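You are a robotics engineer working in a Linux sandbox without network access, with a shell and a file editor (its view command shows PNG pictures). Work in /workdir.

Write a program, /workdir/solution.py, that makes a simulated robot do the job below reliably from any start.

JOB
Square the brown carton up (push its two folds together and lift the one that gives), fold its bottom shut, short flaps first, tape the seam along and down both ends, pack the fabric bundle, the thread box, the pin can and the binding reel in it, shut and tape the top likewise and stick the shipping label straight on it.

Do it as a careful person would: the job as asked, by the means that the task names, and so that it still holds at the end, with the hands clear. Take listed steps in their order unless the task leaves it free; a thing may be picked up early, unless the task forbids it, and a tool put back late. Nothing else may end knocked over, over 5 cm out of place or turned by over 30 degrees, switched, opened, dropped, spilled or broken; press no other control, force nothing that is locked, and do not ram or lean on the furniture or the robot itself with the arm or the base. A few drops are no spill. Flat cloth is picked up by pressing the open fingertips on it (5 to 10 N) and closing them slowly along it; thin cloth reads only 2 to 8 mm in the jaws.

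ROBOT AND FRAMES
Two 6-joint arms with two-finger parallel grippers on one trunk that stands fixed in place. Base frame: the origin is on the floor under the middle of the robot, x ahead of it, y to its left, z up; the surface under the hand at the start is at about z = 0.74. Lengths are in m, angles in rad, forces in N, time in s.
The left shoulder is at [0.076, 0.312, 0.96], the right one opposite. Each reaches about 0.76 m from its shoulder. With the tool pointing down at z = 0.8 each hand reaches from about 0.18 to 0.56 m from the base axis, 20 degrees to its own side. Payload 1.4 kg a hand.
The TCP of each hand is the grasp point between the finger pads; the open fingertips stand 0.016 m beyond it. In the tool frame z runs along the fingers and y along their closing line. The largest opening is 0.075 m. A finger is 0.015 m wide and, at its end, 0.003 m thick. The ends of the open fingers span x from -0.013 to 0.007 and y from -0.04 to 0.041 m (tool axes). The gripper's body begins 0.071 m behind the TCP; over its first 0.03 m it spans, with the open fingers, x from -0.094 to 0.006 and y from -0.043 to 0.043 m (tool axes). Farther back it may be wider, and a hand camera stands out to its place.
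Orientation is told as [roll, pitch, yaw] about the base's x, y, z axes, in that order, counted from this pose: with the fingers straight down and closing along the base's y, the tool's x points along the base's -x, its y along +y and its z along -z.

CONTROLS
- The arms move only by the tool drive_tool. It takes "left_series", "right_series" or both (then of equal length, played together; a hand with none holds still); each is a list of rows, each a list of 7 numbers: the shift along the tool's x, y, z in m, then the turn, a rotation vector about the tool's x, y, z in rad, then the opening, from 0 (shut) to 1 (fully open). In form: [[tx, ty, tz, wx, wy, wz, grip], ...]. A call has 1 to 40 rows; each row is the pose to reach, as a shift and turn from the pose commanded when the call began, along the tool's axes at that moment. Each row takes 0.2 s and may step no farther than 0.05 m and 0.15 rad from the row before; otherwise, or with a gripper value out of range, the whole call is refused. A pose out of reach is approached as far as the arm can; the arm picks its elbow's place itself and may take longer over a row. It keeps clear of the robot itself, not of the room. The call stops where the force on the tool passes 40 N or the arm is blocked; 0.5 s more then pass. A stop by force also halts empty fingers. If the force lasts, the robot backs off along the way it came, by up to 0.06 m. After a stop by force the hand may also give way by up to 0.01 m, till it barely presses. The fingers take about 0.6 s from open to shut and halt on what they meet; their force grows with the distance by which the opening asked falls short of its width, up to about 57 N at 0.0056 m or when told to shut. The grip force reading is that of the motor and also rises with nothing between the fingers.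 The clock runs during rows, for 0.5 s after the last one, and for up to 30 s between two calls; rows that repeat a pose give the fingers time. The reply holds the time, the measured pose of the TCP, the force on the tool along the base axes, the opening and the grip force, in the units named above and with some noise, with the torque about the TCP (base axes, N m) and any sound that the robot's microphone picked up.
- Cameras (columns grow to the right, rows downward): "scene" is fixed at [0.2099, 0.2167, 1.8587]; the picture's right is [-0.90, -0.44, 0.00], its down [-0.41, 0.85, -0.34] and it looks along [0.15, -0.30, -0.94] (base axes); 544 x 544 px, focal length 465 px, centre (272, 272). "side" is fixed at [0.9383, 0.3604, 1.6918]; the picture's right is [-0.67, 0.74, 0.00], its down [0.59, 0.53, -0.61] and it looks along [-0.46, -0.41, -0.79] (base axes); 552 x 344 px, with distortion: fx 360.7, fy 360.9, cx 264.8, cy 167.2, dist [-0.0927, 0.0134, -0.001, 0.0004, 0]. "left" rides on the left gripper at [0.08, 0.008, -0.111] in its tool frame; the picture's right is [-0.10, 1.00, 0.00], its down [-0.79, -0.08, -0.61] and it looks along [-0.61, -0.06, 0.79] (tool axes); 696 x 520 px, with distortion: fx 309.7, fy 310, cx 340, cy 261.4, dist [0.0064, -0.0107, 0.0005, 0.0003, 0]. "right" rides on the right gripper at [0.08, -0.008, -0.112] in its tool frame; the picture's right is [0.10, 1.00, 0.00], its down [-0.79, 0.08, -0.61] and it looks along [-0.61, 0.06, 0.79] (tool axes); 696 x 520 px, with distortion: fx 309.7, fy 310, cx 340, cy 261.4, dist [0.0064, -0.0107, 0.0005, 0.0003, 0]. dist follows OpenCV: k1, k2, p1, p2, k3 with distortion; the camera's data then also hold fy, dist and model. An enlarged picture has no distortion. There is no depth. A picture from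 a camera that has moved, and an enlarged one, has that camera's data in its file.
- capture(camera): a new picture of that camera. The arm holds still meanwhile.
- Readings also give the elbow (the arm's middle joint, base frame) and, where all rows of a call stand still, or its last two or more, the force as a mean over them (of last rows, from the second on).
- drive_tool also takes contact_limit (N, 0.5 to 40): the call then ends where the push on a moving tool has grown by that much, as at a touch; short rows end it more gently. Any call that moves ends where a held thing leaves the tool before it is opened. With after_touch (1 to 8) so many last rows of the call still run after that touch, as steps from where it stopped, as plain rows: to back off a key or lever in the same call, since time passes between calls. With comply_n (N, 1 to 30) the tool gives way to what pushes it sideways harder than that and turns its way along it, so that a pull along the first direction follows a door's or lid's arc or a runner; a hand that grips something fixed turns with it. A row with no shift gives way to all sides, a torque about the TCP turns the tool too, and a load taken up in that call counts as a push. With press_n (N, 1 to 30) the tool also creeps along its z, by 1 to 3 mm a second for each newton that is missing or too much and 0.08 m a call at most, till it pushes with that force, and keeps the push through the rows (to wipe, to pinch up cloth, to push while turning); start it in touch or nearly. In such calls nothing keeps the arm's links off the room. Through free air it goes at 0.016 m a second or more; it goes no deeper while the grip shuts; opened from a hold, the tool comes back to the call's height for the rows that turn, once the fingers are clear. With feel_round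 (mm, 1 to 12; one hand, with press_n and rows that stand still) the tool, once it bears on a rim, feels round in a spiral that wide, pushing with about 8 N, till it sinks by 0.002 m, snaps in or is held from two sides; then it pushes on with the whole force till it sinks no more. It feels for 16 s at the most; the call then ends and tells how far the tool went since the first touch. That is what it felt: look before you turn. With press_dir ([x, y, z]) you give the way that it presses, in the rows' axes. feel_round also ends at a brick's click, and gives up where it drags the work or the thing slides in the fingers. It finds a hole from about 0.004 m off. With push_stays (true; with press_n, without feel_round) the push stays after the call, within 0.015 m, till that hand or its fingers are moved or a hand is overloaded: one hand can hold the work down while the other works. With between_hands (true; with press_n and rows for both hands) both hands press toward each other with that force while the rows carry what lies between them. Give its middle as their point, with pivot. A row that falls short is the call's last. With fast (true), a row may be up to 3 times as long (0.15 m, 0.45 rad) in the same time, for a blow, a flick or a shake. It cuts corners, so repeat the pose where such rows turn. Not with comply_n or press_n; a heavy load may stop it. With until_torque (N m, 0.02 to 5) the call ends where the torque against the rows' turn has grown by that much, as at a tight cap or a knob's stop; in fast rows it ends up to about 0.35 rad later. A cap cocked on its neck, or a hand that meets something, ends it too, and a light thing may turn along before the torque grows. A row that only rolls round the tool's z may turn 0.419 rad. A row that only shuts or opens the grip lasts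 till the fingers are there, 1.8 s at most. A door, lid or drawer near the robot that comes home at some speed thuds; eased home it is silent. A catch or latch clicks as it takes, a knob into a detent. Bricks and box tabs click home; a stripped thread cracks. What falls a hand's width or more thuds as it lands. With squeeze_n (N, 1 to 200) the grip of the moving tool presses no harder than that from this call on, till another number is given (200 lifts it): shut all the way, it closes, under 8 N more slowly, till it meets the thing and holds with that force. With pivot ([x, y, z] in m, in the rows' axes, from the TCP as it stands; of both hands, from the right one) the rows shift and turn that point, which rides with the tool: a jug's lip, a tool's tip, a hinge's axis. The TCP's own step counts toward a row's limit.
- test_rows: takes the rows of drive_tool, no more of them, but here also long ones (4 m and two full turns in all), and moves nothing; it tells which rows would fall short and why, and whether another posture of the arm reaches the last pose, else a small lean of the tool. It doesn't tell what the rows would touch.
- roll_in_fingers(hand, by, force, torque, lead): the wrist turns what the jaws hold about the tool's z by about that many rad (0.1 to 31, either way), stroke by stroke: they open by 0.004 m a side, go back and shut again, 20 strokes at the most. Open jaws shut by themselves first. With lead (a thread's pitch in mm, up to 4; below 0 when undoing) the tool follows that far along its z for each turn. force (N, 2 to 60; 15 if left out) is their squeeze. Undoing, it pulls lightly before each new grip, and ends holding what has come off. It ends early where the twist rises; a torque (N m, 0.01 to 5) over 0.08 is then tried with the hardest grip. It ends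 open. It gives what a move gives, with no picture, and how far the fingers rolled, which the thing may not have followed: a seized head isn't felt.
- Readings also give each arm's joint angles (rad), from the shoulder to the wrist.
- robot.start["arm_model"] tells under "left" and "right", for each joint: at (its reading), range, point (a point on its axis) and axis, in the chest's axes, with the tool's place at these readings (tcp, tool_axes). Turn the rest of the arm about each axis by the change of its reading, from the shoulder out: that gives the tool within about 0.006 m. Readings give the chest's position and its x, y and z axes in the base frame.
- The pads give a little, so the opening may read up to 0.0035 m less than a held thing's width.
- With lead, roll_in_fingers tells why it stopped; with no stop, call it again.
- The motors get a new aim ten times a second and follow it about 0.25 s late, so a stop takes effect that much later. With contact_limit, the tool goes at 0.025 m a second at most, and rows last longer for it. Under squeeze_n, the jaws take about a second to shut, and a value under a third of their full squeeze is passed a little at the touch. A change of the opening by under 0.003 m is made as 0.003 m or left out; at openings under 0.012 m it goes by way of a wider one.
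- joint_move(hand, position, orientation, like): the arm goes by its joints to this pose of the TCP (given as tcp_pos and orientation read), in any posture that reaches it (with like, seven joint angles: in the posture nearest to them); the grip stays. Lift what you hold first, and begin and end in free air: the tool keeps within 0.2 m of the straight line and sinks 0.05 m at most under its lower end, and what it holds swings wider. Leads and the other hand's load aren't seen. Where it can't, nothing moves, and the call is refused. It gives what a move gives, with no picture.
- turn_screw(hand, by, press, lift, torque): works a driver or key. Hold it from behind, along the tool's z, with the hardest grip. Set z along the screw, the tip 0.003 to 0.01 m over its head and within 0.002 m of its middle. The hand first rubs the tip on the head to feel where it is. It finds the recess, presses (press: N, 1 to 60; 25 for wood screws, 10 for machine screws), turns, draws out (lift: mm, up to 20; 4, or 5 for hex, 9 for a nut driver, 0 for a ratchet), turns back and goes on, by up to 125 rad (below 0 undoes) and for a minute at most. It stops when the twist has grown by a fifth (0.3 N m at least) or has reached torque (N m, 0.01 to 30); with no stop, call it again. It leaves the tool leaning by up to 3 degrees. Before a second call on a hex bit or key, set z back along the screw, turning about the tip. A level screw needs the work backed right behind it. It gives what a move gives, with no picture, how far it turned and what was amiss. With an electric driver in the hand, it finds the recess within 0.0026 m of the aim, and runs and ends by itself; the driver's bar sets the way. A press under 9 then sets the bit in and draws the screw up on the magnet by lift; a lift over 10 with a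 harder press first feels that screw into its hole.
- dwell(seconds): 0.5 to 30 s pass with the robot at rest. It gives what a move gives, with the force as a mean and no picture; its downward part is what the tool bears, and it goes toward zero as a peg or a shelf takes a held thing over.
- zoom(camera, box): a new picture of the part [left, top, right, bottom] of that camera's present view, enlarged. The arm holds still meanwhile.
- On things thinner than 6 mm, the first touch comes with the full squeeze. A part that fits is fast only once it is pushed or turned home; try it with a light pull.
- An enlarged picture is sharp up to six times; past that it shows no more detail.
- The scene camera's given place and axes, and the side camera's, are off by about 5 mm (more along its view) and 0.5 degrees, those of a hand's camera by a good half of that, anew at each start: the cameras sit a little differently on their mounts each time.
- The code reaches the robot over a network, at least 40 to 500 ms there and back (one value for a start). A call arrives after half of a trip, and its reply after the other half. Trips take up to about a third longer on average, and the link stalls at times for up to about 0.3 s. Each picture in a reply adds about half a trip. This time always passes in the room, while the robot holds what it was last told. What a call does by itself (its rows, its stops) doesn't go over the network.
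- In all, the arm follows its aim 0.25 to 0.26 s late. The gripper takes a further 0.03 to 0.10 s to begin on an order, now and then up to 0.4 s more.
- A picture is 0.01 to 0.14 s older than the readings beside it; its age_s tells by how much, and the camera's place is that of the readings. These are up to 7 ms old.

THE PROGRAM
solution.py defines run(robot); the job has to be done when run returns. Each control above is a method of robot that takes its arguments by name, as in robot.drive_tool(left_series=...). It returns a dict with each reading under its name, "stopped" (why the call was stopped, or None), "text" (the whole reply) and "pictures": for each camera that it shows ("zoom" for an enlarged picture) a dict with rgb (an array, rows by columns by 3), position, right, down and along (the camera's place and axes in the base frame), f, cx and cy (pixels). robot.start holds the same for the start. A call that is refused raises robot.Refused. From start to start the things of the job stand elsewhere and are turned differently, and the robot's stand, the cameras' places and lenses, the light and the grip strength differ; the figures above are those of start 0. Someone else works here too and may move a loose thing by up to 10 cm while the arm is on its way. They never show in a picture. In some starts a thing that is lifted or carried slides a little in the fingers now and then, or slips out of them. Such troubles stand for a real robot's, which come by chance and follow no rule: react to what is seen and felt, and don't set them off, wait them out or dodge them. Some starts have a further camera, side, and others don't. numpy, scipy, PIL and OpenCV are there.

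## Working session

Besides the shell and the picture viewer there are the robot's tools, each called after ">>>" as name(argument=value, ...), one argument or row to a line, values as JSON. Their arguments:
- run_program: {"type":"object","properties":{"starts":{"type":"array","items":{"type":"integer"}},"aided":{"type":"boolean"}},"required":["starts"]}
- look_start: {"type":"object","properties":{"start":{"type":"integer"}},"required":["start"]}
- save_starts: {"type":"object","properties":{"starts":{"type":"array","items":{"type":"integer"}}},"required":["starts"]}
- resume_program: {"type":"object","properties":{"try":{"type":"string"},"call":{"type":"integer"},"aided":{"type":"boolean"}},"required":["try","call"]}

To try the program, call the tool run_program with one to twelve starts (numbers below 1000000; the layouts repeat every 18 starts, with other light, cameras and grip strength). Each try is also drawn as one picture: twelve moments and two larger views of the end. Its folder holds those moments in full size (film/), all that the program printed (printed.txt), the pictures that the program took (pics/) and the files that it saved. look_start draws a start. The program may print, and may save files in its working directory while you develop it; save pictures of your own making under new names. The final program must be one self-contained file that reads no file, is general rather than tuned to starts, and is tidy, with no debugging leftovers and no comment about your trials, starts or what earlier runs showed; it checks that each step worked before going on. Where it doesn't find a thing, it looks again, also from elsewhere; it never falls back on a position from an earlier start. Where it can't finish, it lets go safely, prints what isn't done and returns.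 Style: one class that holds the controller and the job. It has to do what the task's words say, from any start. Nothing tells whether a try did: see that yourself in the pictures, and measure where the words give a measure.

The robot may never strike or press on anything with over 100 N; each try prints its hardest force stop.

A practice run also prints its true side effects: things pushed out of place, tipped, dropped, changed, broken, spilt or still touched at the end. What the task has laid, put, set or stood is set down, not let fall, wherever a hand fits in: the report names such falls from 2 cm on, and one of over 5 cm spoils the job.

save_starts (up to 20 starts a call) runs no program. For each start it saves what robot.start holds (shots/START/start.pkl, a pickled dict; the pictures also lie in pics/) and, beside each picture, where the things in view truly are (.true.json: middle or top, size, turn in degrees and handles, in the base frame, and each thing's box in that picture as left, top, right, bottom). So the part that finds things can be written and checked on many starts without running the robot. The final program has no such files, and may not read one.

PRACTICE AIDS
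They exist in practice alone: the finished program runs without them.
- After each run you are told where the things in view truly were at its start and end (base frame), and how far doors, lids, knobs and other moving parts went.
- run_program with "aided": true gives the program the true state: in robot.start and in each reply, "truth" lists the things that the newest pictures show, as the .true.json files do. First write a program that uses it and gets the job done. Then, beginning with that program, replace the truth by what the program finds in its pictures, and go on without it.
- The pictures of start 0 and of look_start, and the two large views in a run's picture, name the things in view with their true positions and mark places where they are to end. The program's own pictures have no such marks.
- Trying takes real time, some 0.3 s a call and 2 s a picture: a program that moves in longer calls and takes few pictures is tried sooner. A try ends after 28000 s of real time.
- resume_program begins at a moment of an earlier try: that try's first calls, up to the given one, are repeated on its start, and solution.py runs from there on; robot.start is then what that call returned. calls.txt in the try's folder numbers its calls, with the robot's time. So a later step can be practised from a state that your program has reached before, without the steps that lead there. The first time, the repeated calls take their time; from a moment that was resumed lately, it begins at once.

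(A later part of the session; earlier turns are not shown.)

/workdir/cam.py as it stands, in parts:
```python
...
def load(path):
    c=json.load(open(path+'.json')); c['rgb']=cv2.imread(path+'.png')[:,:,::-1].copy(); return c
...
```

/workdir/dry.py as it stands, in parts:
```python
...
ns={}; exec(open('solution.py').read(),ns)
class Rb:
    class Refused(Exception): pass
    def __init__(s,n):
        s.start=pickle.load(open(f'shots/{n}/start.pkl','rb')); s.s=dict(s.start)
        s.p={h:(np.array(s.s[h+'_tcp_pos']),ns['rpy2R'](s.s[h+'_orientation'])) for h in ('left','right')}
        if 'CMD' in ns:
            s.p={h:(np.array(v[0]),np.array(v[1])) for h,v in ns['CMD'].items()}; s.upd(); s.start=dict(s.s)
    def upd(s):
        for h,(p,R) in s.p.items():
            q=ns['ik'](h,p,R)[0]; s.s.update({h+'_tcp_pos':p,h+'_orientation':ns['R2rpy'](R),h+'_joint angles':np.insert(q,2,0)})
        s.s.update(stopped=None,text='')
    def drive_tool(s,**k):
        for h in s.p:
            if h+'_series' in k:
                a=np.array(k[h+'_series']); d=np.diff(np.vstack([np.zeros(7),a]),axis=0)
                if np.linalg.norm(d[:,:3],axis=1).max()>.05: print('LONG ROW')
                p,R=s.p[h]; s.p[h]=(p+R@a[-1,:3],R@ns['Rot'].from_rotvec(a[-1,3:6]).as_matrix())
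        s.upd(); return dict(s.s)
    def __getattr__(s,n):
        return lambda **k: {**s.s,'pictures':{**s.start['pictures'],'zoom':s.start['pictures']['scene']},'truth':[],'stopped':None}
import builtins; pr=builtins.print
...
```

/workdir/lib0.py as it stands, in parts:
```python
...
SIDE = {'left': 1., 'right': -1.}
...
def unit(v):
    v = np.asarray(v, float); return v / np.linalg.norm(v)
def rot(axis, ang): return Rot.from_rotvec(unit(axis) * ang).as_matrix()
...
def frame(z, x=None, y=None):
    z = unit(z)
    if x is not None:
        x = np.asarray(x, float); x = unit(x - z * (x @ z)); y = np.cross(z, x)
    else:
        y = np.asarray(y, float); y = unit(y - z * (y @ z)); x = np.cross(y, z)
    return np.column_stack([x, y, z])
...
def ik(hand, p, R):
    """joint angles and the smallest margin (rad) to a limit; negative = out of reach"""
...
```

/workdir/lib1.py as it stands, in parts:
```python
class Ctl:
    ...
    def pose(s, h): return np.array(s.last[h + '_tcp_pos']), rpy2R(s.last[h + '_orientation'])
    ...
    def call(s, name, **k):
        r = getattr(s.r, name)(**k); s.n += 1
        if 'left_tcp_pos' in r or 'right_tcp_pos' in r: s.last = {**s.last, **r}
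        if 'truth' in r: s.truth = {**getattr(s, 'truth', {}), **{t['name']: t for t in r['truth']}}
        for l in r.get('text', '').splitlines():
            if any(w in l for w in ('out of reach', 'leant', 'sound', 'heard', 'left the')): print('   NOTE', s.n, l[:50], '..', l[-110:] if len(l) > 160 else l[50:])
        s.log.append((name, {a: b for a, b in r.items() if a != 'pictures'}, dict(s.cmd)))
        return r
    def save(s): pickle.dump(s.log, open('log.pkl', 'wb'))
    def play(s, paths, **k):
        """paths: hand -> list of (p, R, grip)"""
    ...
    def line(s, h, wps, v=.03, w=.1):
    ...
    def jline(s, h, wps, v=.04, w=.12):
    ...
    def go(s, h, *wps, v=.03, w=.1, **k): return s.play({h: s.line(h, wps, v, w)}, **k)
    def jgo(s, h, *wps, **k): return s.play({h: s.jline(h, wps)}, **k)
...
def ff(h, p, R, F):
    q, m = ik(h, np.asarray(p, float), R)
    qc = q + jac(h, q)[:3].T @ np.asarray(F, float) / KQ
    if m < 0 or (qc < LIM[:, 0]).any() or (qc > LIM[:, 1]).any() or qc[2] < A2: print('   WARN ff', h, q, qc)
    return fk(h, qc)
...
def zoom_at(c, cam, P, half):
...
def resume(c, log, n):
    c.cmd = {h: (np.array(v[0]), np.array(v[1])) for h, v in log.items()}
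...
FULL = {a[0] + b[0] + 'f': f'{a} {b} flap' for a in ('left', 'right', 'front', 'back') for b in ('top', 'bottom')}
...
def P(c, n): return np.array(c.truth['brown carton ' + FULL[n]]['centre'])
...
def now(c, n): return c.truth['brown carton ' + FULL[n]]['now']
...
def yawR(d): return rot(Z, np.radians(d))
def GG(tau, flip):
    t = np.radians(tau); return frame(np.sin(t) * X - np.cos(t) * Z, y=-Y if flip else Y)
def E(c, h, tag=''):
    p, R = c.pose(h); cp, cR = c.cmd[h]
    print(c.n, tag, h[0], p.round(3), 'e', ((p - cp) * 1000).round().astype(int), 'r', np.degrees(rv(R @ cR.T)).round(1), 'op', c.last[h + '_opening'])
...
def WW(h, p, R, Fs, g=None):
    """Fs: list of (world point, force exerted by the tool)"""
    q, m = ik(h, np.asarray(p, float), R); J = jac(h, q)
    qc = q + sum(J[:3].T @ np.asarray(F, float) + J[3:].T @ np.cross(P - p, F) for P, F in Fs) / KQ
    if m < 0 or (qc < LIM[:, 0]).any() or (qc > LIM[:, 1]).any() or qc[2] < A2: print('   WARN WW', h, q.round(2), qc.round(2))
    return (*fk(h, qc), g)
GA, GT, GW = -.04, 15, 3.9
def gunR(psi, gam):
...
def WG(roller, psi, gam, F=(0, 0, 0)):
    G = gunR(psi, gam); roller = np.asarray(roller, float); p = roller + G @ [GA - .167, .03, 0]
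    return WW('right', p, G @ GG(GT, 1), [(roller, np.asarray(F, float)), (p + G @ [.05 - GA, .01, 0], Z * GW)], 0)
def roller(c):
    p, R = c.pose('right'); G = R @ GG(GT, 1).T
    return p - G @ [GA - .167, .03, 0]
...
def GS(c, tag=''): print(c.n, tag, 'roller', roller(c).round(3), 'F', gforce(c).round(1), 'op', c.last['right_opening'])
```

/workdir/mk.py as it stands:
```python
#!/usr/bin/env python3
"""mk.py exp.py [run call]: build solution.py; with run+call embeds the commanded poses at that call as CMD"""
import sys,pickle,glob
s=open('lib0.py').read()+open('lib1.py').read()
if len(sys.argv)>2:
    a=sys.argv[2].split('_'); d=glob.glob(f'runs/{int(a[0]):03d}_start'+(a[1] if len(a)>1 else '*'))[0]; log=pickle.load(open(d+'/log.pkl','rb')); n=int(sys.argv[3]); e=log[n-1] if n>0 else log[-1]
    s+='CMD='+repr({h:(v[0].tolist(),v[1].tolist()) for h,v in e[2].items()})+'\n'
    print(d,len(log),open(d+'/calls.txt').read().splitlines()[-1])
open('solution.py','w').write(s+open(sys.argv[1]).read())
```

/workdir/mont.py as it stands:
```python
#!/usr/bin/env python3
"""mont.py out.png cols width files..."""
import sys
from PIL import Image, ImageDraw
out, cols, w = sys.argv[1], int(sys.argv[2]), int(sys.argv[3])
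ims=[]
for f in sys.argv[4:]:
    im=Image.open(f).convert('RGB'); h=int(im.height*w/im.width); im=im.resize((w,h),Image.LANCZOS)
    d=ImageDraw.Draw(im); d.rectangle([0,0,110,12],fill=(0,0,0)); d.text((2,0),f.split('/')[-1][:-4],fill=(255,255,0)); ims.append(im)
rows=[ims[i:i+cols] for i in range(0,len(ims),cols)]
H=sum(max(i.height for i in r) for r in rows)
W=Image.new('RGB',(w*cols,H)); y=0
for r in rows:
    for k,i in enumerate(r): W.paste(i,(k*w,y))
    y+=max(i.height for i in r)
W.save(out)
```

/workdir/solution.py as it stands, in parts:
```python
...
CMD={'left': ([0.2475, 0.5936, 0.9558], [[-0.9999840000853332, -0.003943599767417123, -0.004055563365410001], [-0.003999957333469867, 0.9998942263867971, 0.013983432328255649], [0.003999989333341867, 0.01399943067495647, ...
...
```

View /workdir/v/a.png

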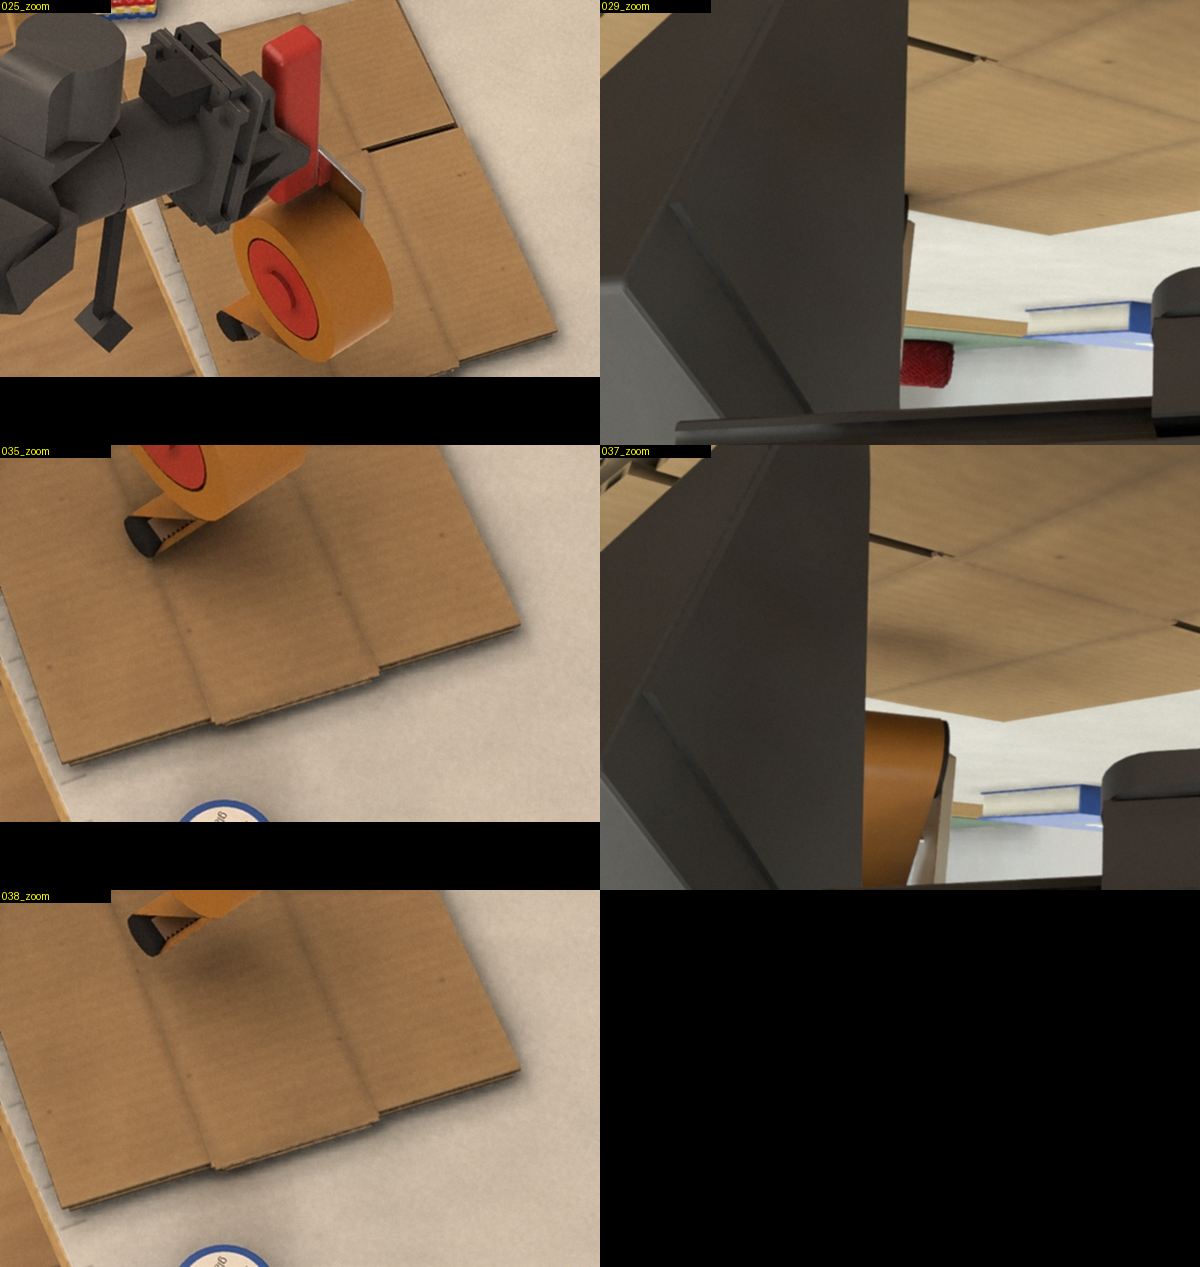

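```bash
cd /workdir && sed -i 's/^GA, GT, GW = -.04,/GA, GT, GW = -.018,/' lib1.py && cat >> lib1.py <<'E'
def GTr(c):
    c.call('capture', camera='scene'); t = c.truth.get('red tape gun')
    if t: print('   gun', t['centre'], t['yaw'], t['tilt'], t['foot_top_z'], t.get('handles'), 'read ctr', (roller(c) + c.pose('right')[1] @ GG(GT, 1).T @ [-.137, .048, 0]).round(3))
E
cat > e10.py <<'E'
def run(robot):
    c = Ctl(robot); resume(c,CMD,0); c.grip={'left':1,'right':0}; h='right'; psi=-70; s=yawR(psi)@X
    r0=np.array([.52,-.07,.764])
    c.go(h,WG(r0+[0,0,.03],psi,20))
    c.go(h,WG(r0,psi,20,[0,0,-7]),v=.01); GS(c,'down')
    for u in (.03,.06,.1):
        c.go(h,WG(r0-s*u,psi,20,[0,0,-7]),v=.008); GS(c,u)
    zoom_at(c,'side',r0,.15)
    c.go(h,WG(r0-s*.1+[0,0,.03],psi,20),v=.008); GS(c,'up'); zoom_at(c,'side',r0,.15); GTr(c)
    print([t for t in c.truth if 'carton' not in t])
    c.save()
E
python3 mk.py e10.py 31 0 && python3 dry.py 5
```

```text
runs/031_start5 11 29 51.0 s zoom
dry ok
```

>>> resume_program(
  try="031_start5",
  call=29,
  aided=true,
)

```text
start 5: the program ran to its end; ended at 65 s after 10 calls; force stops 0; side effects: wr carton left bottom is still touched; wr gun is still touched; picture: runs/032_start5/film.png
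truly, at the start (base frame, m): brown carton middle [0.499, 0.164, 0.742], turned -90.0 degrees; fabric bundle middle [0.415, 0.359, 0.756], turned 75.0 degrees; brown carton inside top [0.462, 0.164, 0.821], turned -90.0 degrees; thread box middle [0.518, 0.42, 0.755], turned -93.0 degrees; pin can middle [0.438, -0.167, 0.753], turned -144.0 degrees; binding reel middle [0.44, -0.312, 0.757], turned 58.0 degrees; shipping label middle [0.635, 0.4, 0.815], turned -76.0 degrees
truly, at the end (base frame, m): brown carton middle [0.499, 0.164, 0.742], turned -90.0 degrees; fabric bundle middle [0.415, 0.359, 0.756], turned 75.0 degrees; brown carton inside top [0.462, 0.164, 0.821], turned -90.0 degrees; thread box middle [0.518, 0.42, 0.755], turned -93.0 degrees; pin can middle [0.438, -0.167, 0.753], turned -144.0 degrees; binding reel middle [0.44, -0.312, 0.757], turned 58.0 degrees; shipping label middle [0.635, 0.4, 0.815], turned -76.0 degrees; brown carton left bottom flap middle [0.42, 0.187, 0.748], turned to 0.3 degrees (shut 90.0, open 0.0); brown carton front bottom flap middle [0.416, 0.164, 0.742], turned to 0.0 degrees (shut 90.0, open 0.0); red tape gun middle [0.485, 0.027, 0.929], turned -68.0 degrees; brown carton left wall middle [0.499, 0.188, 0.748], turned to 2.0 degrees (shut 90.0, open 0.0); brown carton left top flap middle [0.579, 0.188, 0.748], turned to 0.0 degrees (shut 90.0, open 0.0); brown carton front top flap middle [0.583, 0.165, 0.742], turned to -0.0 degrees (shut 90.0, open 0.0); brown carton back bottom flap middle [0.417, 0.008, 0.751], turned to 0.0 degrees (shut 90.0, open 0.0); brown carton back wall middle [0.5, 0.008, 0.751], turned to 178.0 degrees (shut 90.0, open 0.0); brown carton right bottom flap middle [0.421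, -0.016, 0.745], turned to -0.0 degrees (shut 90.0, open 0.0)
truly, parts that move: brown carton back bottom flap turns from 90 (shut) to 0 (open) degrees: 0 at the start, 0 to 0 on the way, 0 at the end; brown carton back wall turns from 90 (shut) to 0 (open) degrees: 178 at the start, 178 to 178 on the way, 178 at the end; brown carton back top flap turns from 90 (shut) to 0 (open) degrees: 0 at the start, 0 to 0 on the way, 0 at the end; brown carton front bottom flap turns from 90 (shut) to 0 (open) degrees: 0 at the start, 0 to 0 on the way, 0 at the end; brown carton left bottom flap turns from 90 (shut) to 0 (open) degrees: 0 at the start, 0 to 0.3 on the way, 0.3 at the end; brown carton left wall turns from 90 (shut) to 0 (open) degrees: 2 at the start, 2 to 2 on the way, 2 at the end; brown carton front top flap turns from 90 (shut) to 0 (open) degrees: 0 at the start, 0 to 0 on the way, -0 at the end; brown carton left top flap turns from 90 (shut) to 0 (open) degrees: 0 at the start, 0 to 0 on the way, 0 at the end
2 down roller [ 0.516 -0.073  0.764] F [ 0.8  0.1 -7.1] op 0.0218
3 0.03 roller [ 0.511 -0.053  0.764] F [-2.6  0.2 -5.1] op 0.0218
4 0.06 roller [ 0.5   -0.025  0.766] F [-1.5  0.3 -5.9] op 0.0218
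5 0.1 roller [0.489 0.012 0.767] F [-1.3  0.4 -6.4] op 0.0218
8 up roller [0.483 0.02  0.783] F [-1.7 -0.2  2.2] op 0.0218
   gun [0.485, 0.027, 0.929] -68.0 91 [0.763, 1.096] [[0.468, 0.073, 1.011]] read ctr [0.485 0.023 0.928]
['fabric bundle', 'thread box', 'pin can', 'binding reel', 'shipping label', 'red tape gun']
```

```bash
cd /workdir && python3 mont.py v/a.png 2 700 $(ls runs/032_start5/pics/*zoom.png | tail -2)
```

```text
(no output)
```

View /workdir/v/a.png

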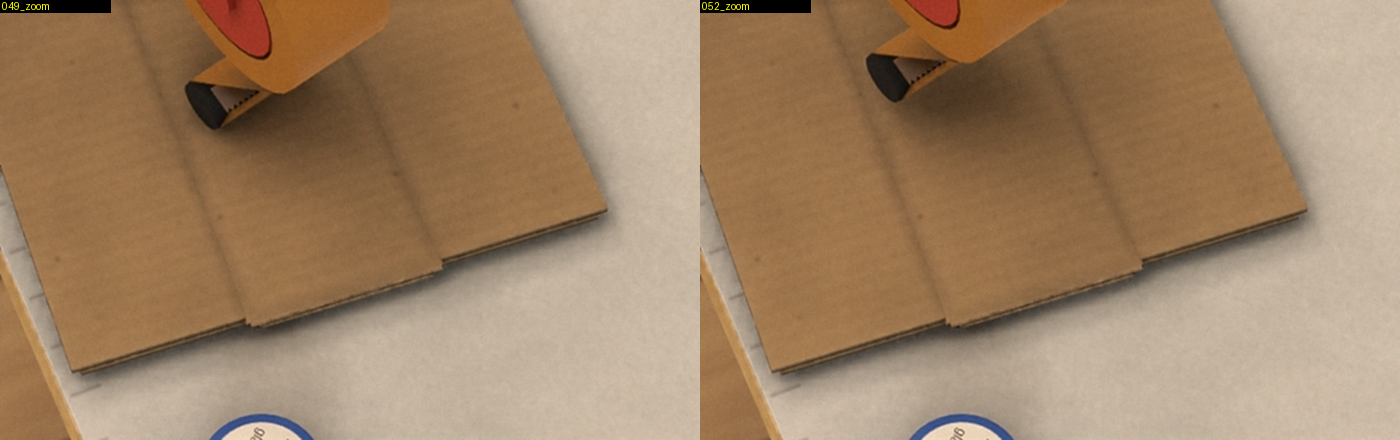

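```bash
cd /workdir && cat > e10.py <<'E'
def run(robot):
    c = Ctl(robot); resume(c,CMD,0); c.grip={'left':1,'right':0}; h='right'; psi=-70; s=yawR(psi)@X
    for gam,x,f,d in ((55,.51,9,-1),(0,.56,14,1)):
        r0=np.array([x,-.085 if d<0 else 0,.764])
        c.go(h,WG(r0+[0,0,.04],psi,gam))
        c.go(h,WG(r0,psi,gam,[0,0,-f]),v=.01); GS(c,'down'); c.call('dwell',seconds=1)
        for u in (.03,.06):
            c.go(h,WG(r0+d*s*u,psi,gam,[0,0,-f]),v=.005); GS(c,u)
        c.go(h,WG(r0+d*s*.06+[0,0,.03],psi,gam),v=.008); GS(c,'up'); zoom_at(c,'side',r0,.15); GTr(c)
    c.save()
E
python3 mk.py e10.py 32 0 && python3 dry.py 5
```

```text
runs/032_start5 10 39 64.4 s capture
dry ok
```

>>> resume_program(
  try="032_start5",
  call=39,
  aided=true,
)

```text
start 5: the program ran to its end; ended at 98 s after 17 calls; force stops 0; side effects: wr carton left bottom is still touched; wr gun is still touched; picture: runs/033_start5/film.png
truly, at the start (base frame, m): brown carton middle [0.499, 0.164, 0.742], turned -90.0 degrees; fabric bundle middle [0.415, 0.359, 0.756], turned 75.0 degrees; brown carton inside top [0.462, 0.164, 0.821], turned -90.0 degrees; thread box middle [0.518, 0.42, 0.755], turned -93.0 degrees; pin can middle [0.438, -0.167, 0.753], turned -144.0 degrees; binding reel middle [0.44, -0.312, 0.757], turned 58.0 degrees; shipping label middle [0.635, 0.4, 0.815], turned -76.0 degrees
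truly, at the end (base frame, m): brown carton middle [0.5, 0.164, 0.742], turned -90.0 degrees; fabric bundle middle [0.415, 0.359, 0.756], turned 75.0 degrees; brown carton inside top [0.463, 0.164, 0.822], turned -90.0 degrees; thread box middle [0.518, 0.42, 0.755], turned -93.0 degrees; pin can middle [0.438, -0.167, 0.753], turned -144.0 degrees; binding reel middle [0.44, -0.312, 0.757], turned 58.0 degrees; shipping label middle [0.635, 0.4, 0.815], turned -76.0 degrees; brown carton left bottom flap middle [0.421, 0.187, 0.748], turned to 0.3 degrees (shut 90.0, open 0.0); brown carton front bottom flap middle [0.417, 0.164, 0.742], turned to -0.0 degrees (shut 90.0, open 0.0); red tape gun middle [0.589, -0.095, 0.921], turned -66.0 degrees; brown carton left wall middle [0.5, 0.187, 0.748], turned to 2.0 degrees (shut 90.0, open 0.0); brown carton left top flap middle [0.58, 0.187, 0.748], turned to 0.0 degrees (shut 90.0, open 0.0); brown carton front top flap middle [0.584, 0.164, 0.742], turned to 0.0 degrees (shut 90.0, open 0.0); brown carton back bottom flap middle [0.417, 0.008, 0.751], turned to 0.0 degrees (shut 90.0, open 0.0); brown carton back wall middle [0.5, 0.008, 0.751], turned to 178.0 degrees (shut 90.0, open 0.0); brown carton right top flap middle [0.58, -0.016, 0.744], turned to -0.1 degrees (shut 90.0, open 0.0)
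truly, parts that move: brown carton left bottom flap turns from 90 (shut) to 0 (open) degrees: 0.3 at the start, 0.3 to 0.3 on the way, 0.3 at the end; brown carton front bottom flap turns from 90 (shut) to 0 (open) degrees: 0 at the start, 0 to 0 on the way, -0 at the end; brown carton left wall turns from 90 (shut) to 0 (open) degrees: 2 at the start, 2 to 2 on the way, 2 at the end; brown carton left top flap turns from 90 (shut) to 0 (open) degrees: 0 at the start, 0 to 0 on the way, 0 at the end; brown carton front top flap turns from 90 (shut) to 0 (open) degrees: -0 at the start, -0 to -0 on the way, 0 at the end; brown carton back bottom flap turns from 90 (shut) to 0 (open) degrees: 0 at the start, 0 to 0 on the way, 0 at the end; brown carton back wall turns from 90 (shut) to 0 (open) degrees: 178 at the start, 178 to 178 on the way, 178 at the end; brown carton right bottom flap turns from 90 (shut) to 0 (open) degrees: -0 at the start, -0 to -0 on the way, -0 at the end
2 down roller [ 0.507 -0.082  0.763] F [ 0.  -0.1 -7.8] op 0.0218
4 0.03 roller [ 0.497 -0.071  0.762] F [-1.7  0.7 -8.4] op 0.0218
5 0.06 roller [ 0.487 -0.043  0.763] F [-1.8  0.9 -8.2] op 0.0218
6 up roller [ 0.488 -0.032  0.781] F [-0.3  0.3  0.9] op 0.0218
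   gun [0.46, 0.043, 0.902] -71.0 91 [0.761, 1.042] [[0.432, 0.125, 0.942]] read ctr [0.461 0.048 0.899]
11 down roller [ 0.554 -0.005  0.761] F [  1.5   1.  -15.8] op 0.0218
13 0.03 roller [ 0.561 -0.012  0.76 ] F [ -2.3  -2.6 -10. ] op 0.0218
14 0.06 roller [ 0.569 -0.036  0.76 ] F [-3.1 -3.5 -9.1] op 0.0218
15 up roller [ 0.569 -0.056  0.781] F [-0.7 -0.9  1.6] op 0.0218
   gun [0.589, -0.095, 0.921] -66.0 90 [0.766, 1.076] [[0.582, -0.077, 1.014]] read ctr [ 0.59  -0.101  0.918]
```

```bash
cd /workdir && python3 mont.py v/a.png 2 600 $(ls runs/033_start5/pics/*zoom.png | tail -2)
```

```text
(no output)
```

View /workdir/v/a.png

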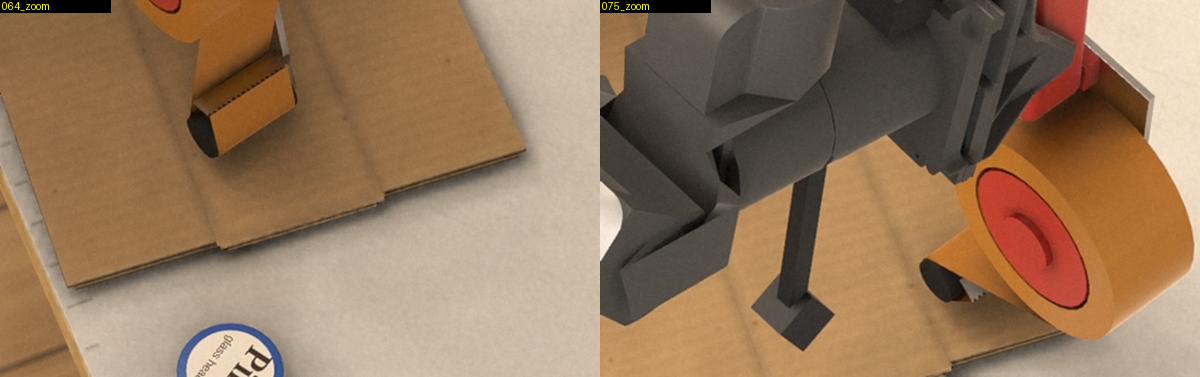

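```bash
cd /workdir
cat > t.py <<'E'
exec(open('lib0.py').read());exec(open('lib1.py').read())
for yaw in (0,15,30,45):
  for sg in (1,-1):
    R0_=frame(yawR(yaw)@X,y=sg*Z); out=[]
    for a,p in ((0,[.36,.03,.845]),(0,[.41,.03,.845]),(45,[.45,.03,.97]),(70,[.5,.03,.99]),(90,[.52,.03,.97]),(90,[.52,.03,.955]),(90,[.52,.0,1.0])):
        q,m=ik('right',np.array(p),rot(Y,np.radians(a))@R0_); out.append(round(m,2))
    print(yaw,sg,np.array(out),q.round(2))
E
python3 t.py
```

```text
0 1 [-0.29 -0.2  -0.15 -0.12 -0.62 -0.56 -0.63] [0.51 1.07 0.24 1.84 1.57 2.08]
0 -1 [ 0.01  0.08  0.68 -0.43 -1.09 -1.03 -1.05] [ 0.64  1.1   0.24  1.8   1.57 -0.93]
15 1 [-0.41 -0.29 -0.01 -0.04 -0.28 -0.21 -0.3 ] [0.44 1.07 0.24 1.72 1.33 2.02]
15 -1 [-0.15 -0.07  1.12 -0.05 -0.76 -0.7  -0.75] [ 0.58  1.07  0.24  1.69  1.35 -0.98]
30 1 [-0.47 -0.32  0.08  0.01  0.01  0.01  0.01] [0.37 1.03 0.39 1.52 1.09 1.99]
30 -1 [-0.29 -0.2   1.03  0.31 -0.41 -0.35 -0.43] [ 0.51  1.05  0.24  1.58  1.12 -1.  ]
45 1 [-0.44 -0.27  0.11  0.02 -0.02 -0.02  0.05] [0.32 0.81 0.95 1.08 0.83 2.01]
45 -1 [-0.41 -0.29  0.98  0.65 -0.04  0.02 -0.09] [ 0.43  1.06  0.24  1.44  0.87 -0.99]
```

```bash
cd /workdir && cat > t.py <<'E'
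exec(open('lib0.py').read());exec(open('lib1.py').read())
for sg in (1,-1):
 for yaw in (0,15,30,45):
    R0_=frame(yawR(yaw)@X,y=sg*Z); s=f'{sg} {yaw:2d} init'
    for beta in (0,20):
        s+=' |'+' '.join('%5.2f'%min(ik('right',np.array([x,y,.83]),rot(Y,np.radians(beta))@R0_)[1] for x in (.35,.41)) for y in (0,-.1,-.2))
    s+='  end'
    for a in (75,90):
        s+=' |'+' '.join('%5.2f'%min(ik('right',np.array([x,-.05,.97]),yawR(cy)@rot(Y,np.radians(a))@R0_)[1] for x in (.42,.5)) for cy in (-30,0,30,60))
    print(s)
E
python3 t.py
```

```text
1  0 init |-0.46 -0.90 -1.35 |-0.09  0.09 -0.61  end |-0.68 -0.07  0.26 -0.07 |-0.60 -0.29 -0.32 -0.52
1 15 init |-0.59 -1.02 -1.31 | 0.13 -0.29 -0.65  end |-0.58  0.03  0.21 -0.36 |-0.56  0.05 -0.33 -0.77
1 30 init |-0.64 -0.99 -1.10 |-0.08 -0.41 -0.41  end |-0.51  0.10  0.12 -0.68 |-0.55  0.10 -0.35 -1.01
1 45 init |-0.60 -0.84 -0.84 |-0.18 -0.34 -0.09  end |-0.49  0.12 -0.18 -0.98 |-0.59  0.11 -0.39 -1.20
-1  0 init |-0.13 -0.51 -0.96 | 0.47  0.47  0.02  end |-0.38 -0.07  0.27  0.01 |-0.65 -0.51 -0.32 -0.29
-1 15 init |-0.30 -0.72 -1.21 | 0.53  0.13 -0.44  end | 0.13  0.28  0.26 -0.11 |-0.17 -0.24 -0.33 -0.42
-1 30 init |-0.46 -0.91 -1.35 | 0.19 -0.22 -0.74  end | 0.66  0.58  0.19 -0.41 | 0.35  0.04 -0.36 -0.71
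-1 45 init |-0.59 -1.02 -1.30 |-0.08 -0.47 -0.68  end | 1.10  0.84  0.02 -0.64 | 0.90  0.34 -0.41 -0.99
```

```bash
cd /workdir && cat >> lib1.py <<'E'
def CC(c, tag=''):
    t = c.truth; b = t['brown carton']
    print(c.n, tag, 'C', b['centre'], b['yaw'], b['tilt'], ' '.join(f"{k}={t['brown carton ' + v]['now']:.0f}" for k, v in FULL.items() if 'brown carton ' + v in t and k not in ('rw', 'bw') and abs(t['brown carton ' + v]['now']) > 1.5))
E
cat > e11.py <<'E'
def run(robot):
    c = Ctl(robot); resume(c,CMD,0); c.grip={'left':.5,'right':.02}; c.call('capture',camera='scene'); h='right'
    p,R=c.pose(h); pl,RL=c.pose('left')
    c.play({h:c.line(h,[(p+[0,-.02,.05],R),(p+[-.1,-.15,.15],R)]),'left':c.line('left',[(pl+[-.05,.1,.08],RL)])})
    R0_=frame(yawR(20)@X,y=-Z); Ra=lambda a: rot(Y,np.radians(a))@R0_
    g=P(c,'bbf')+[-.012,0,0]; print(g)
    c.jgo(h,(g-Ra(22)[:,2]*.08+[-.0,-.05,.03],Ra(30),.8),(g-Ra(22)[:,2]*.07,Ra(22),.8)); c.go(h,(g,Ra(22)),v=.015); E(c,h); CC(c)
    c.go(h,(None,None,0)); CC(c,'shut'); E(c,h)
    for a,p in ((30,g+[0,0,.05]),(50,[.44,.02,.96]),(80,[.48,0,.985]),(82,[.48,0,.955])):
        c.go(h,(np.array(p),Ra(a)),v=.02); CC(c,a)
    E(c,h); c.go(h,(None,None,.6)); CC(c,'open'); c.go(h,(np.array([.44,-.06,1.04]),Ra(70))); CC(c); zoom_at(c,'side',[.45,0,.87],.25)
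    c.save()
E
python3 mk.py e11.py 25 0 && python3 - <<'E'
s=open('/workdir/dry.py').read()
s=s.replace("'truth':[]","'truth':TRUTH").replace("class Rb:","""import glob
TRUTH=[]
if len(sys.argv)>2:
    d={}
    for n,r,c in pickle.load(open(glob.glob(f'runs/{int(sys.argv[2]):03d}_start{sys.argv[1]}')[0]+'/log.pkl','rb')): d.update({t['name']:t for t in r.get('truth',[])})
    TRUTH=list(d.values())
class Rb:""")
open('/workdir/dry.py','w').write(s)
E
python3 dry.py 5 25
```

```text
runs/025_start5 14 22 47.0 s dwell
dry ok
```

>>> resume_program(
  try="025_start5",
  call=22,
  aided=true,
)

```text
start 5: the program ran to its end; ended at 69 s after 13 calls; force stops 0; side effects: none; picture: runs/034_start5/film.png
truly, at the start (base frame, m): brown carton middle [0.499, 0.164, 0.742], turned -90.0 degrees; fabric bundle middle [0.415, 0.359, 0.756], turned 75.0 degrees; brown carton inside top [0.462, 0.164, 0.821], turned -90.0 degrees; thread box middle [0.518, 0.42, 0.755], turned -93.0 degrees; pin can middle [0.438, -0.167, 0.753], turned -144.0 degrees; binding reel middle [0.44, -0.312, 0.757], turned 58.0 degrees; shipping label middle [0.635, 0.4, 0.815], turned -76.0 degrees
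truly, at the end (base frame, m): brown carton middle [0.488, 0.137, 0.862], turned -93.0 degrees; fabric bundle middle [0.415, 0.359, 0.756], turned 75.0 degrees; brown carton inside top [0.567, 0.133, 0.9], turned -93.0 degrees; thread box middle [0.518, 0.42, 0.755], turned -93.0 degrees; pin can middle [0.438, -0.167, 0.753], turned -144.0 degrees; binding reel middle [0.44, -0.312, 0.757], turned 58.0 degrees; shipping label middle [0.635, 0.4, 0.815], turned -76.0 degrees; brown carton right bottom flap middle [0.534, -0.025, 0.942], turned to -1.0 degrees (shut 90.0, open 0.0); brown carton back bottom flap middle [0.593, 0.019, 0.946], turned to 1.0 degrees (shut 90.0, open 0.0); brown carton right wall middle [0.534, -0.024, 0.862], turned to 43.8 degrees (shut 90.0, open 0.0); brown carton front bottom flap middle [0.489, 0.137, 0.946], turned to 1.0 degrees (shut 90.0, open 0.0); brown carton left bottom flap middle [0.547, 0.181, 0.942], turned to 0.1 degrees (shut 90.0, open 0.0); brown carton left wall middle [0.547, 0.181, 0.862], turned to 43.8 degrees (shut 90.0, open 0.0); brown carton back wall middle [0.594, 0.019, 0.862], turned to 136.2 degrees (shut 90.0, open 0.0); brown carton right top flap middle [0.535, -0.024, 0.783], turned to 0.4 degrees (shut 90.0, open 0.0); brown carton left top flap middle [0.548, 0.181, 0.783], turned to -1.3 degrees (shut 90.0, open 0.0)
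truly, parts that move: brown carton left wall turns from 90 (shut) to 0 (open) degrees: 108.9 at the start, 27.1 to 108.9 on the way, 43.8 at the end; brown carton right wall turns from 90 (shut) to 0 (open) degrees: 108.9 at the start, 27.1 to 108.9 on the way, 43.8 at the end; brown carton back wall turns from 90 (shut) to 0 (open) degrees: 71.1 at the start, 71.1 to 152.9 on the way, 136.2 at the end; brown carton left bottom flap turns from 90 (shut) to 0 (open) degrees: -0 at the start, -0 to 0.1 on the way, 0.1 at the end; brown carton right bottom flap turns from 90 (shut) to 0 (open) degrees: 2.2 at the start, -4 to 2.2 on the way, -1 at the end; brown carton left top flap turns from 90 (shut) to 0 (open) degrees: -0 at the start, -1.3 to 0.1 on the way, -1.3 at the end; brown carton right top flap turns from 90 (shut) to 0 (open) degrees: 0 at the start, 0 to 0.4 on the way, 0.4 at the end; brown carton back bottom flap turns from 90 (shut) to 0 (open) degrees: -0 at the start, -7.7 to 6.9 on the way, 1 at the end
[0.407 0.041 0.845]
4  r [0.405 0.038 0.844] e [-2 -3 -1] r [-0.3  0.5 -0.2] op 0.0607
4  C [0.504, 0.161, 0.742] -91.0 0 lw=40
5 shut C [0.497, 0.178, 0.764] -93.0 11 bbf=-8 lw=27
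5  r [0.407 0.039 0.848] e [ 0 -2  3] r [ 0.  -0.4 -0.7] op 0.0026
6 30 C [0.475, 0.177, 0.781] -91.0 20 bbf=-6 lw=30
7 50 C [0.462, 0.16, 0.818] -90.0 41 bbf=-5 lw=31
8 80 C [0.422, 0.131, 0.856] -89.0 71 bbf=-2 lw=39
9 82 C [0.434, 0.135, 0.86] -89.0 79 rbf=-4 bbf=7 lw=33
9  r [ 0.491 -0.002  0.98 ] e [11 -2 25] r [ 0.7 -4.7 -0.3] op 0.0026
10 open C [0.431, 0.136, 0.858] -90.0 76 lw=40
11  C [0.487, 0.137, 0.862] -93.0 90 lw=44
```

```bash
cd /workdir && python3 mont.py v/a.png 1 700 $(ls runs/034_start5/pics/*zoom.png | tail -1)
```

```text
(no output)
```

View /workdir/v/a.png

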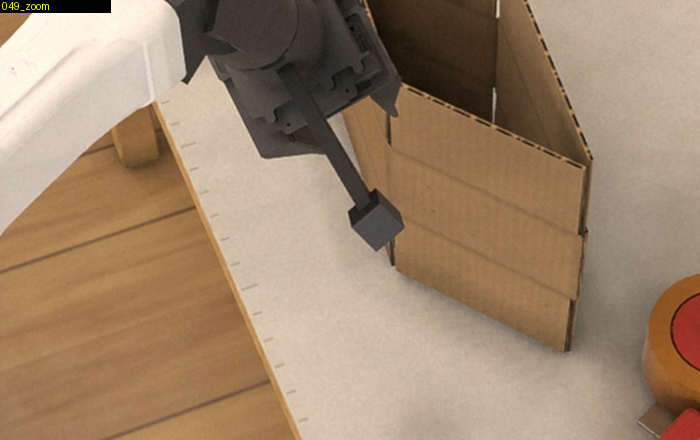

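```bash
cd /workdir
cat > e12.py <<'E'
def run(robot):
    c = Ctl(robot); resume(c,CMD,0); c.grip={'left':.5,'right':0}; c.call('capture',camera='scene'); h='right'
    R0_=frame(yawR(20)@X,y=-Z); Ra=lambda a: rot(Y,np.radians(a))@R0_
    for a,p in ((90,[.46,-.05,.99]),(94,[.46,-.05,.96])):
        c.go(h,(np.array(p),Ra(a)),v=.02); CC(c,a)
    E(c,h); c.go(h,(None,None,.5)); CC(c,'open'); c.go(h,(np.array([.45,-.08,1.02]),Ra(80))); CC(c)
    M={'left':P(c,'lbf'),'right':P(c,'rbf')}; d=unit(M['left']-M['right']); print(M)
    def RT(th,t=15):
        u=rot(Z,-np.radians(th))@d
        return frame(-Z*np.cos(np.radians(t))+u*np.sin(np.radians(t)),x=-u)
    th=180-now(c,'lw')
    c.play({k:c.jline(k,[(M[k]+[0,0,.075],RT(th,25),.5)]) for k in M})
    c.play({k:c.line(k,[(M[k]+[0,0,.005],RT(th))],v=.015) for k in M}); CC(c); c.play({k:c.line(k,[(None,None,0)]) for k in M}); CC(c,'shut')
    for t in (90,60,30,90,20,90):
        c.play({k:c.line(k,[(M[k]+[0,0,.01],RT(t))]) for k in M}); CC(c,180-t); E(c,'left'); E(c,'right')
    c.play({k:c.line(k,[(None,None,.5)]) for k in M}); CC(c,'open')
    c.play({k:c.line(k,[(M[k]+[0,0,.075],RT(90,25))]) for k in M}); CC(c,'free')
    c.save()
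E
python3 mk.py e12.py 34 8 && python3 dry.py 5 34
```

```text
runs/034_start5 13 35 69.2 s zoom
   WARN unreachable right -0.023
   WARN unreachable right -0.006
   WARN unreachable left -0.07 [ 0.2021  0.97    0.2402  1.5803  1.3062 -0.62  ]
   WARN unreachable right -0.836 [0.5808 1.0467 0.2402 1.7987 2.0037 1.4379]
   WARN unreachable left -0.044
   WARN unreachable right -0.576
   WARN unreachable left -0.044
   WARN unreachable right -0.576
   WARN unreachable left -0.033
   WARN unreachable right -0.562
   WARN unreachable left -0.064
   WARN unreachable right -0.463
   WARN unreachable left -0.169
   WARN unreachable right -0.459
   WARN unreachable left -0.147
   WARN unreachable right -0.471
   WARN unreachable left -0.212
   WARN unreachable right -0.476
   WARN unreachable left -0.189
   WARN unreachable right -0.471
   WARN unreachable left -0.023
   WARN unreachable right -0.471
   WARN unreachable right -0.456
dry ok
```

```bash
cd /workdir && cat > t.py <<'E'
exec(open('lib0.py').read());exec(open('lib1.py').read())
def RT(th,t,d=Y):
    u=rot(Z,-np.radians(th))@d
    return frame(-Z*np.cos(np.radians(t))+u*np.sin(np.radians(t)),x=-u)
for x in (.40,.44,.48):
  for t in (0,10,20,30):
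    print(x,t,'L',np.array([ik('left',np.array([x,.1,z]),RT(th,t))[1] for th,z in ((145,1.01),(145,.955),(90,.955),(25,.955),(90,1.01))]).round(2),'R',np.array([ik('right',np.array([x,-.1,z]),RT(th,t))[1] for th,z in ((145,1.01),(145,.955),(90,.955),(25,.955),(90,1.01))]).round(2))
R0_=frame(yawR(20)@X,y=-Z); Ra=lambda a: rot(Y,np.radians(a))@R0_
for a in (85,90,95): print(a,[round(ik('right',np.array([x,-.05,z]),Ra(a))[1],2) for x in (.42,.46,.5) for z in (.96,.99)])
E
python3 t.py
```

```text
0.4 0 L [-0.21  0.09  0.1   0.2  -0.19] R [-0.05  0.19  0.1   0.1  -0.19]
0.4 10 L [0.1  0.34 0.33 0.17 0.09] R [-0.04  0.2   0.33  0.33  0.09]
0.4 20 L [0.35 0.57 0.55 0.12 0.33] R [-0.04  0.2   0.55  0.54  0.33]
0.4 30 L [0.59 0.81 0.77 0.05 0.55] R [-0.06  0.18  0.77  0.74  0.55]
0.44 0 L [-0.37 -0.08 -0.08  0.11 -0.37] R [-0.22  0.08 -0.08 -0.05 -0.37]
0.44 10 L [-0.05  0.24  0.24  0.09 -0.05] R [-0.18  0.11  0.24  0.23 -0.05]
0.44 20 L [0.27 0.51 0.5  0.05 0.27] R [-0.15  0.13  0.5   0.46  0.27]
0.44 30 L [ 0.54  0.76  0.75 -0.01  0.53] R [-0.13  0.14  0.75  0.69  0.53]
0.48 0 L [-0.48 -0.25 -0.25 -0.07 -0.49] R [-0.36 -0.14 -0.25 -0.25 -0.49]
0.48 10 L [-0.23  0.06  0.07 -0.08 -0.22] R [-0.35 -0.05  0.07  0.05 -0.22]
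0.48 20 L [ 0.12  0.41  0.42 -0.11  0.14] R [-0.34  0.    0.42  0.35  0.14]
0.48 30 L [ 0.45  0.68  0.71 -0.17  0.48] R [-0.34  0.04  0.71  0.6   0.48]
85 [np.float64(0.44), np.float64(0.31), np.float64(0.33), np.float64(0.18), np.float64(0.07), np.float64(-0.09)]
90 [np.float64(0.31), np.float64(0.18), np.float64(0.17), np.float64(-0.02), np.float64(-0.11), np.float64(-0.25)]
95 [np.float64(0.18), np.float64(0.02), np.float64(-0.05), np.float64(-0.24), np.float64(-0.27), np.float64(-0.41)]
```

```bash
cd /workdir && cat >> lib1.py <<'E'
def relax(h, p, R, m=.06):
    ax = np.cross(np.asarray(p) - [.06, .3 * SIDE[h], p[2]], Z)
    for t in range(0, 60, 2):
        R1 = rot(ax, np.radians(t)) @ R
        if ik(h, np.asarray(p), R1)[1] > m: return R1
    return R
E
cat > e12.py <<'E'
def run(robot):
    c = Ctl(robot); resume(c,CMD,0); c.grip={'left':.5,'right':0}; c.call('capture',camera='scene'); h='right'
    R0_=frame(yawR(20)@X,y=-Z); Ra=lambda a: rot(Y,np.radians(a))@R0_
    for a,p in ((92,[.43,-.06,.99]),(93,[.44,-.06,.96])):
        c.go(h,(np.array(p),Ra(a)),v=.02); CC(c,a)
    E(c,h); c.go(h,(None,None,.5)); CC(c,'open'); c.go(h,(np.array([.43,-.09,1.02]),Ra(80))); CC(c)
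    M={'left':P(c,'lbf'),'right':P(c,'rbf')}; d=unit(M['left']-M['right']); print(M)
    if M['left'][0]>.5: M={'left':np.array([.41,.1,.942]),'right':np.array([.41,-.1,.942])}
    def RT(th,t=15):
        u=rot(Z,-np.radians(th))@d
        return frame(-Z*np.cos(np.radians(t))+u*np.sin(np.radians(t)),x=-u)
    th=180-now(c,'lw')
    c.play({k:c.jline(k,[(M[k]+[0,0,.075],relax(k,M[k]+[0,0,.075],RT(th)),.6)]) for k in M})
    c.play({k:c.line(k,[(M[k]+[0,0,.005],RT(th))],v=.015) for k in M}); CC(c); c.play({k:c.line(k,[(None,None,0)]) for k in M}); CC(c,'shut')
    M={'left':np.array([.43,.1,.942]),'right':np.array([.43,-.1,.942])}; d=Y
    for t in (90,60,25,90):
        c.play({k:c.line(k,[(M[k]+[0,0,.01],RT(t))]) for k in M}); CC(c,180-t); E(c,'left'); E(c,'right')
    c.play({k:c.line(k,[(None,None,.5)]) for k in M}); CC(c,'open')
    c.play({k:c.line(k,[(M[k]+[0,0,.075],RT(90,25))]) for k in M}); CC(c,'free')
    c.save()
E
python3 mk.py e12.py 34 8 && python3 dry.py 5 34
```

```text
runs/034_start5 13 35 69.2 s zoom
dry ok
```

>>> resume_program(
  try="034_start5",
  call=30,
  aided=true,
)

```text
start 5: the program ran to its end; ended at 91 s after 14 calls; force stops 0; side effects: none; picture: runs/035_start5/film.png
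truly, at the start (base frame, m): brown carton middle [0.499, 0.164, 0.742], turned -90.0 degrees; fabric bundle middle [0.415, 0.359, 0.756], turned 75.0 degrees; brown carton inside top [0.462, 0.164, 0.821], turned -90.0 degrees; thread box middle [0.518, 0.42, 0.755], turned -93.0 degrees; pin can middle [0.438, -0.167, 0.753], turned -144.0 degrees; binding reel middle [0.44, -0.312, 0.757], turned 58.0 degrees; shipping label middle [0.635, 0.4, 0.815], turned -76.0 degrees
truly, at the end (base frame, m): brown carton middle [0.353, 0.005, 0.858], turned -87.0 degrees; fabric bundle middle [0.415, 0.359, 0.756], turned 75.0 degrees; brown carton inside top [0.432, 0.009, 0.898], turned -87.0 degrees; thread box middle [0.518, 0.42, 0.755], turned -93.0 degrees; pin can middle [0.436, -0.169, 0.753], turned -144.0 degrees; binding reel middle [0.44, -0.312, 0.757], turned 58.0 degrees; shipping label middle [0.635, 0.4, 0.815], turned -76.0 degrees; brown carton left bottom flap middle [0.426, 0.108, 0.94], turned to 0.9 degrees (shut 90.0, open 0.0); brown carton right bottom flap middle [0.436, -0.097, 0.94], turned to 0.8 degrees (shut 90.0, open 0.0); brown carton front bottom flap middle [0.35, 0.005, 0.942], turned to -1.4 degrees (shut 90.0, open 0.0); brown carton back bottom flap middle [0.511, 0.006, 0.946], turned to -0.1 degrees (shut 90.0, open 0.0); brown carton left wall middle [0.428, 0.109, 0.86], turned to 87.6 degrees (shut 90.0, open 0.0); brown carton right wall middle [0.438, -0.097, 0.86], turned to 87.6 degrees (shut 90.0, open 0.0); brown carton back wall middle [0.513, 0.006, 0.863], turned to 92.4 degrees (shut 90.0, open 0.0); brown carton left top flap middle [0.43, 0.11, 0.781], turned to -1.0 degrees (shut 90.0, open 0.0); brown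 carton right top flap middle [0.44, -0.098, 0.781], turned to -0.7 degrees (shut 90.0, open 0.0)
truly, parts that move: brown carton right wall turns from 90 (shut) to 0 (open) degrees: 39.5 at the start, 27.1 to 135 on the way, 87.6 at the end; brown carton left wall turns from 90 (shut) to 0 (open) degrees: 39.5 at the start, 27.1 to 135 on the way, 87.6 at the end; brown carton right bottom flap turns from 90 (shut) to 0 (open) degrees: 1.3 at the start, -4.2 to 8.3 on the way, 0.8 at the end; brown carton left bottom flap turns from 90 (shut) to 0 (open) degrees: 0.1 at the start, -0.7 to 2.4 on the way, 0.9 at the end; brown carton right top flap turns from 90 (shut) to 0 (open) degrees: 0 at the start, -0.9 to 5.8 on the way, -0.7 at the end; brown carton left top flap turns from 90 (shut) to 0 (open) degrees: 0.1 at the start, -1.3 to 0.1 on the way, -1 at the end; brown carton back wall turns from 90 (shut) to 0 (open) degrees: 140.5 at the start, 45 to 152.9 on the way, 92.4 at the end; brown carton back bottom flap turns from 90 (shut) to 0 (open) degrees: -0 at the start, -7.7 to 4.5 on the way, -0.1 at the end
2 92 C [0.346, 0.075, 0.861] -89.0 83 bbf=-3 lw=37
3 93 C [0.359, 0.074, 0.863] -89.0 89 rbf=-2 bbf=4 lw=36
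3  r [ 0.448 -0.058  0.975] e [ 8  2 15] r [ 0.9 -3.3  0. ] op 0.0026
4 open C [0.364, 0.074, 0.863] -92.0 89 lw=40
5  C [0.371, 0.074, 0.862] -95.0 90 lw=43
{'left': array([0.432, 0.115, 0.942]), 'right': array([ 0.41 , -0.09 ,  0.942])}
7  C [0.371, 0.074, 0.862] -95.0 90 lw=43
8 shut C [0.373, 0.079, 0.863] -92.0 90 rbf=-4 lw=41
9 90 C [0.351, 0.007, 0.863] -87.0 88 rbf=3 lw=88
9  l [0.427 0.108 0.95 ] e [-3  8 -1] r [ 1.7  0.4 -0.8] op 0.0026
9  r [ 0.425 -0.107  0.951] e [-5 -7 -1] r [-1.4  1.4 -0.8] op 0.0026
10 120 C [0.36, -0.027, 0.864] -85.0 89 rtf=6 rbf=4 lw=115
10  l [0.421 0.112 0.953] e [-9 12  1] r [ 2.5  1.6 -1.3] op 0.0026
10  r [ 0.428 -0.107  0.951] e [-2 -7 -1] r [-1.5  0.8 -1.4] op 0.0026
11 155 C [0.369, -0.057, 0.866] -76.0 92 lbf=2 rbf=8 fbf=-4 lw=135
11  l [0.393 0.109 0.954] e [-37   9   2] r [ 2.9  7.6 -5.5] op 0.0028
11  r [ 0.43  -0.108  0.95 ] e [ 0 -8 -2] r [-1.7  0.1 -5.5] op 0.0028
12 90 C [0.354, 0.002, 0.861] -88.0 88 rbf=2 lw=90
12  l [0.43  0.106 0.947] e [ 1  6 -5] r [2.1 0.5 0.4] op 0.0026
12  r [ 0.426 -0.108  0.95 ] e [-4 -8 -1] r [-1.3  1.   0.5] op 0.0026
13 open C [0.353, 0.005, 0.858] -87.0 88 lw=88
14 free C [0.353, 0.005, 0.858] -87.0 88 lw=88
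```

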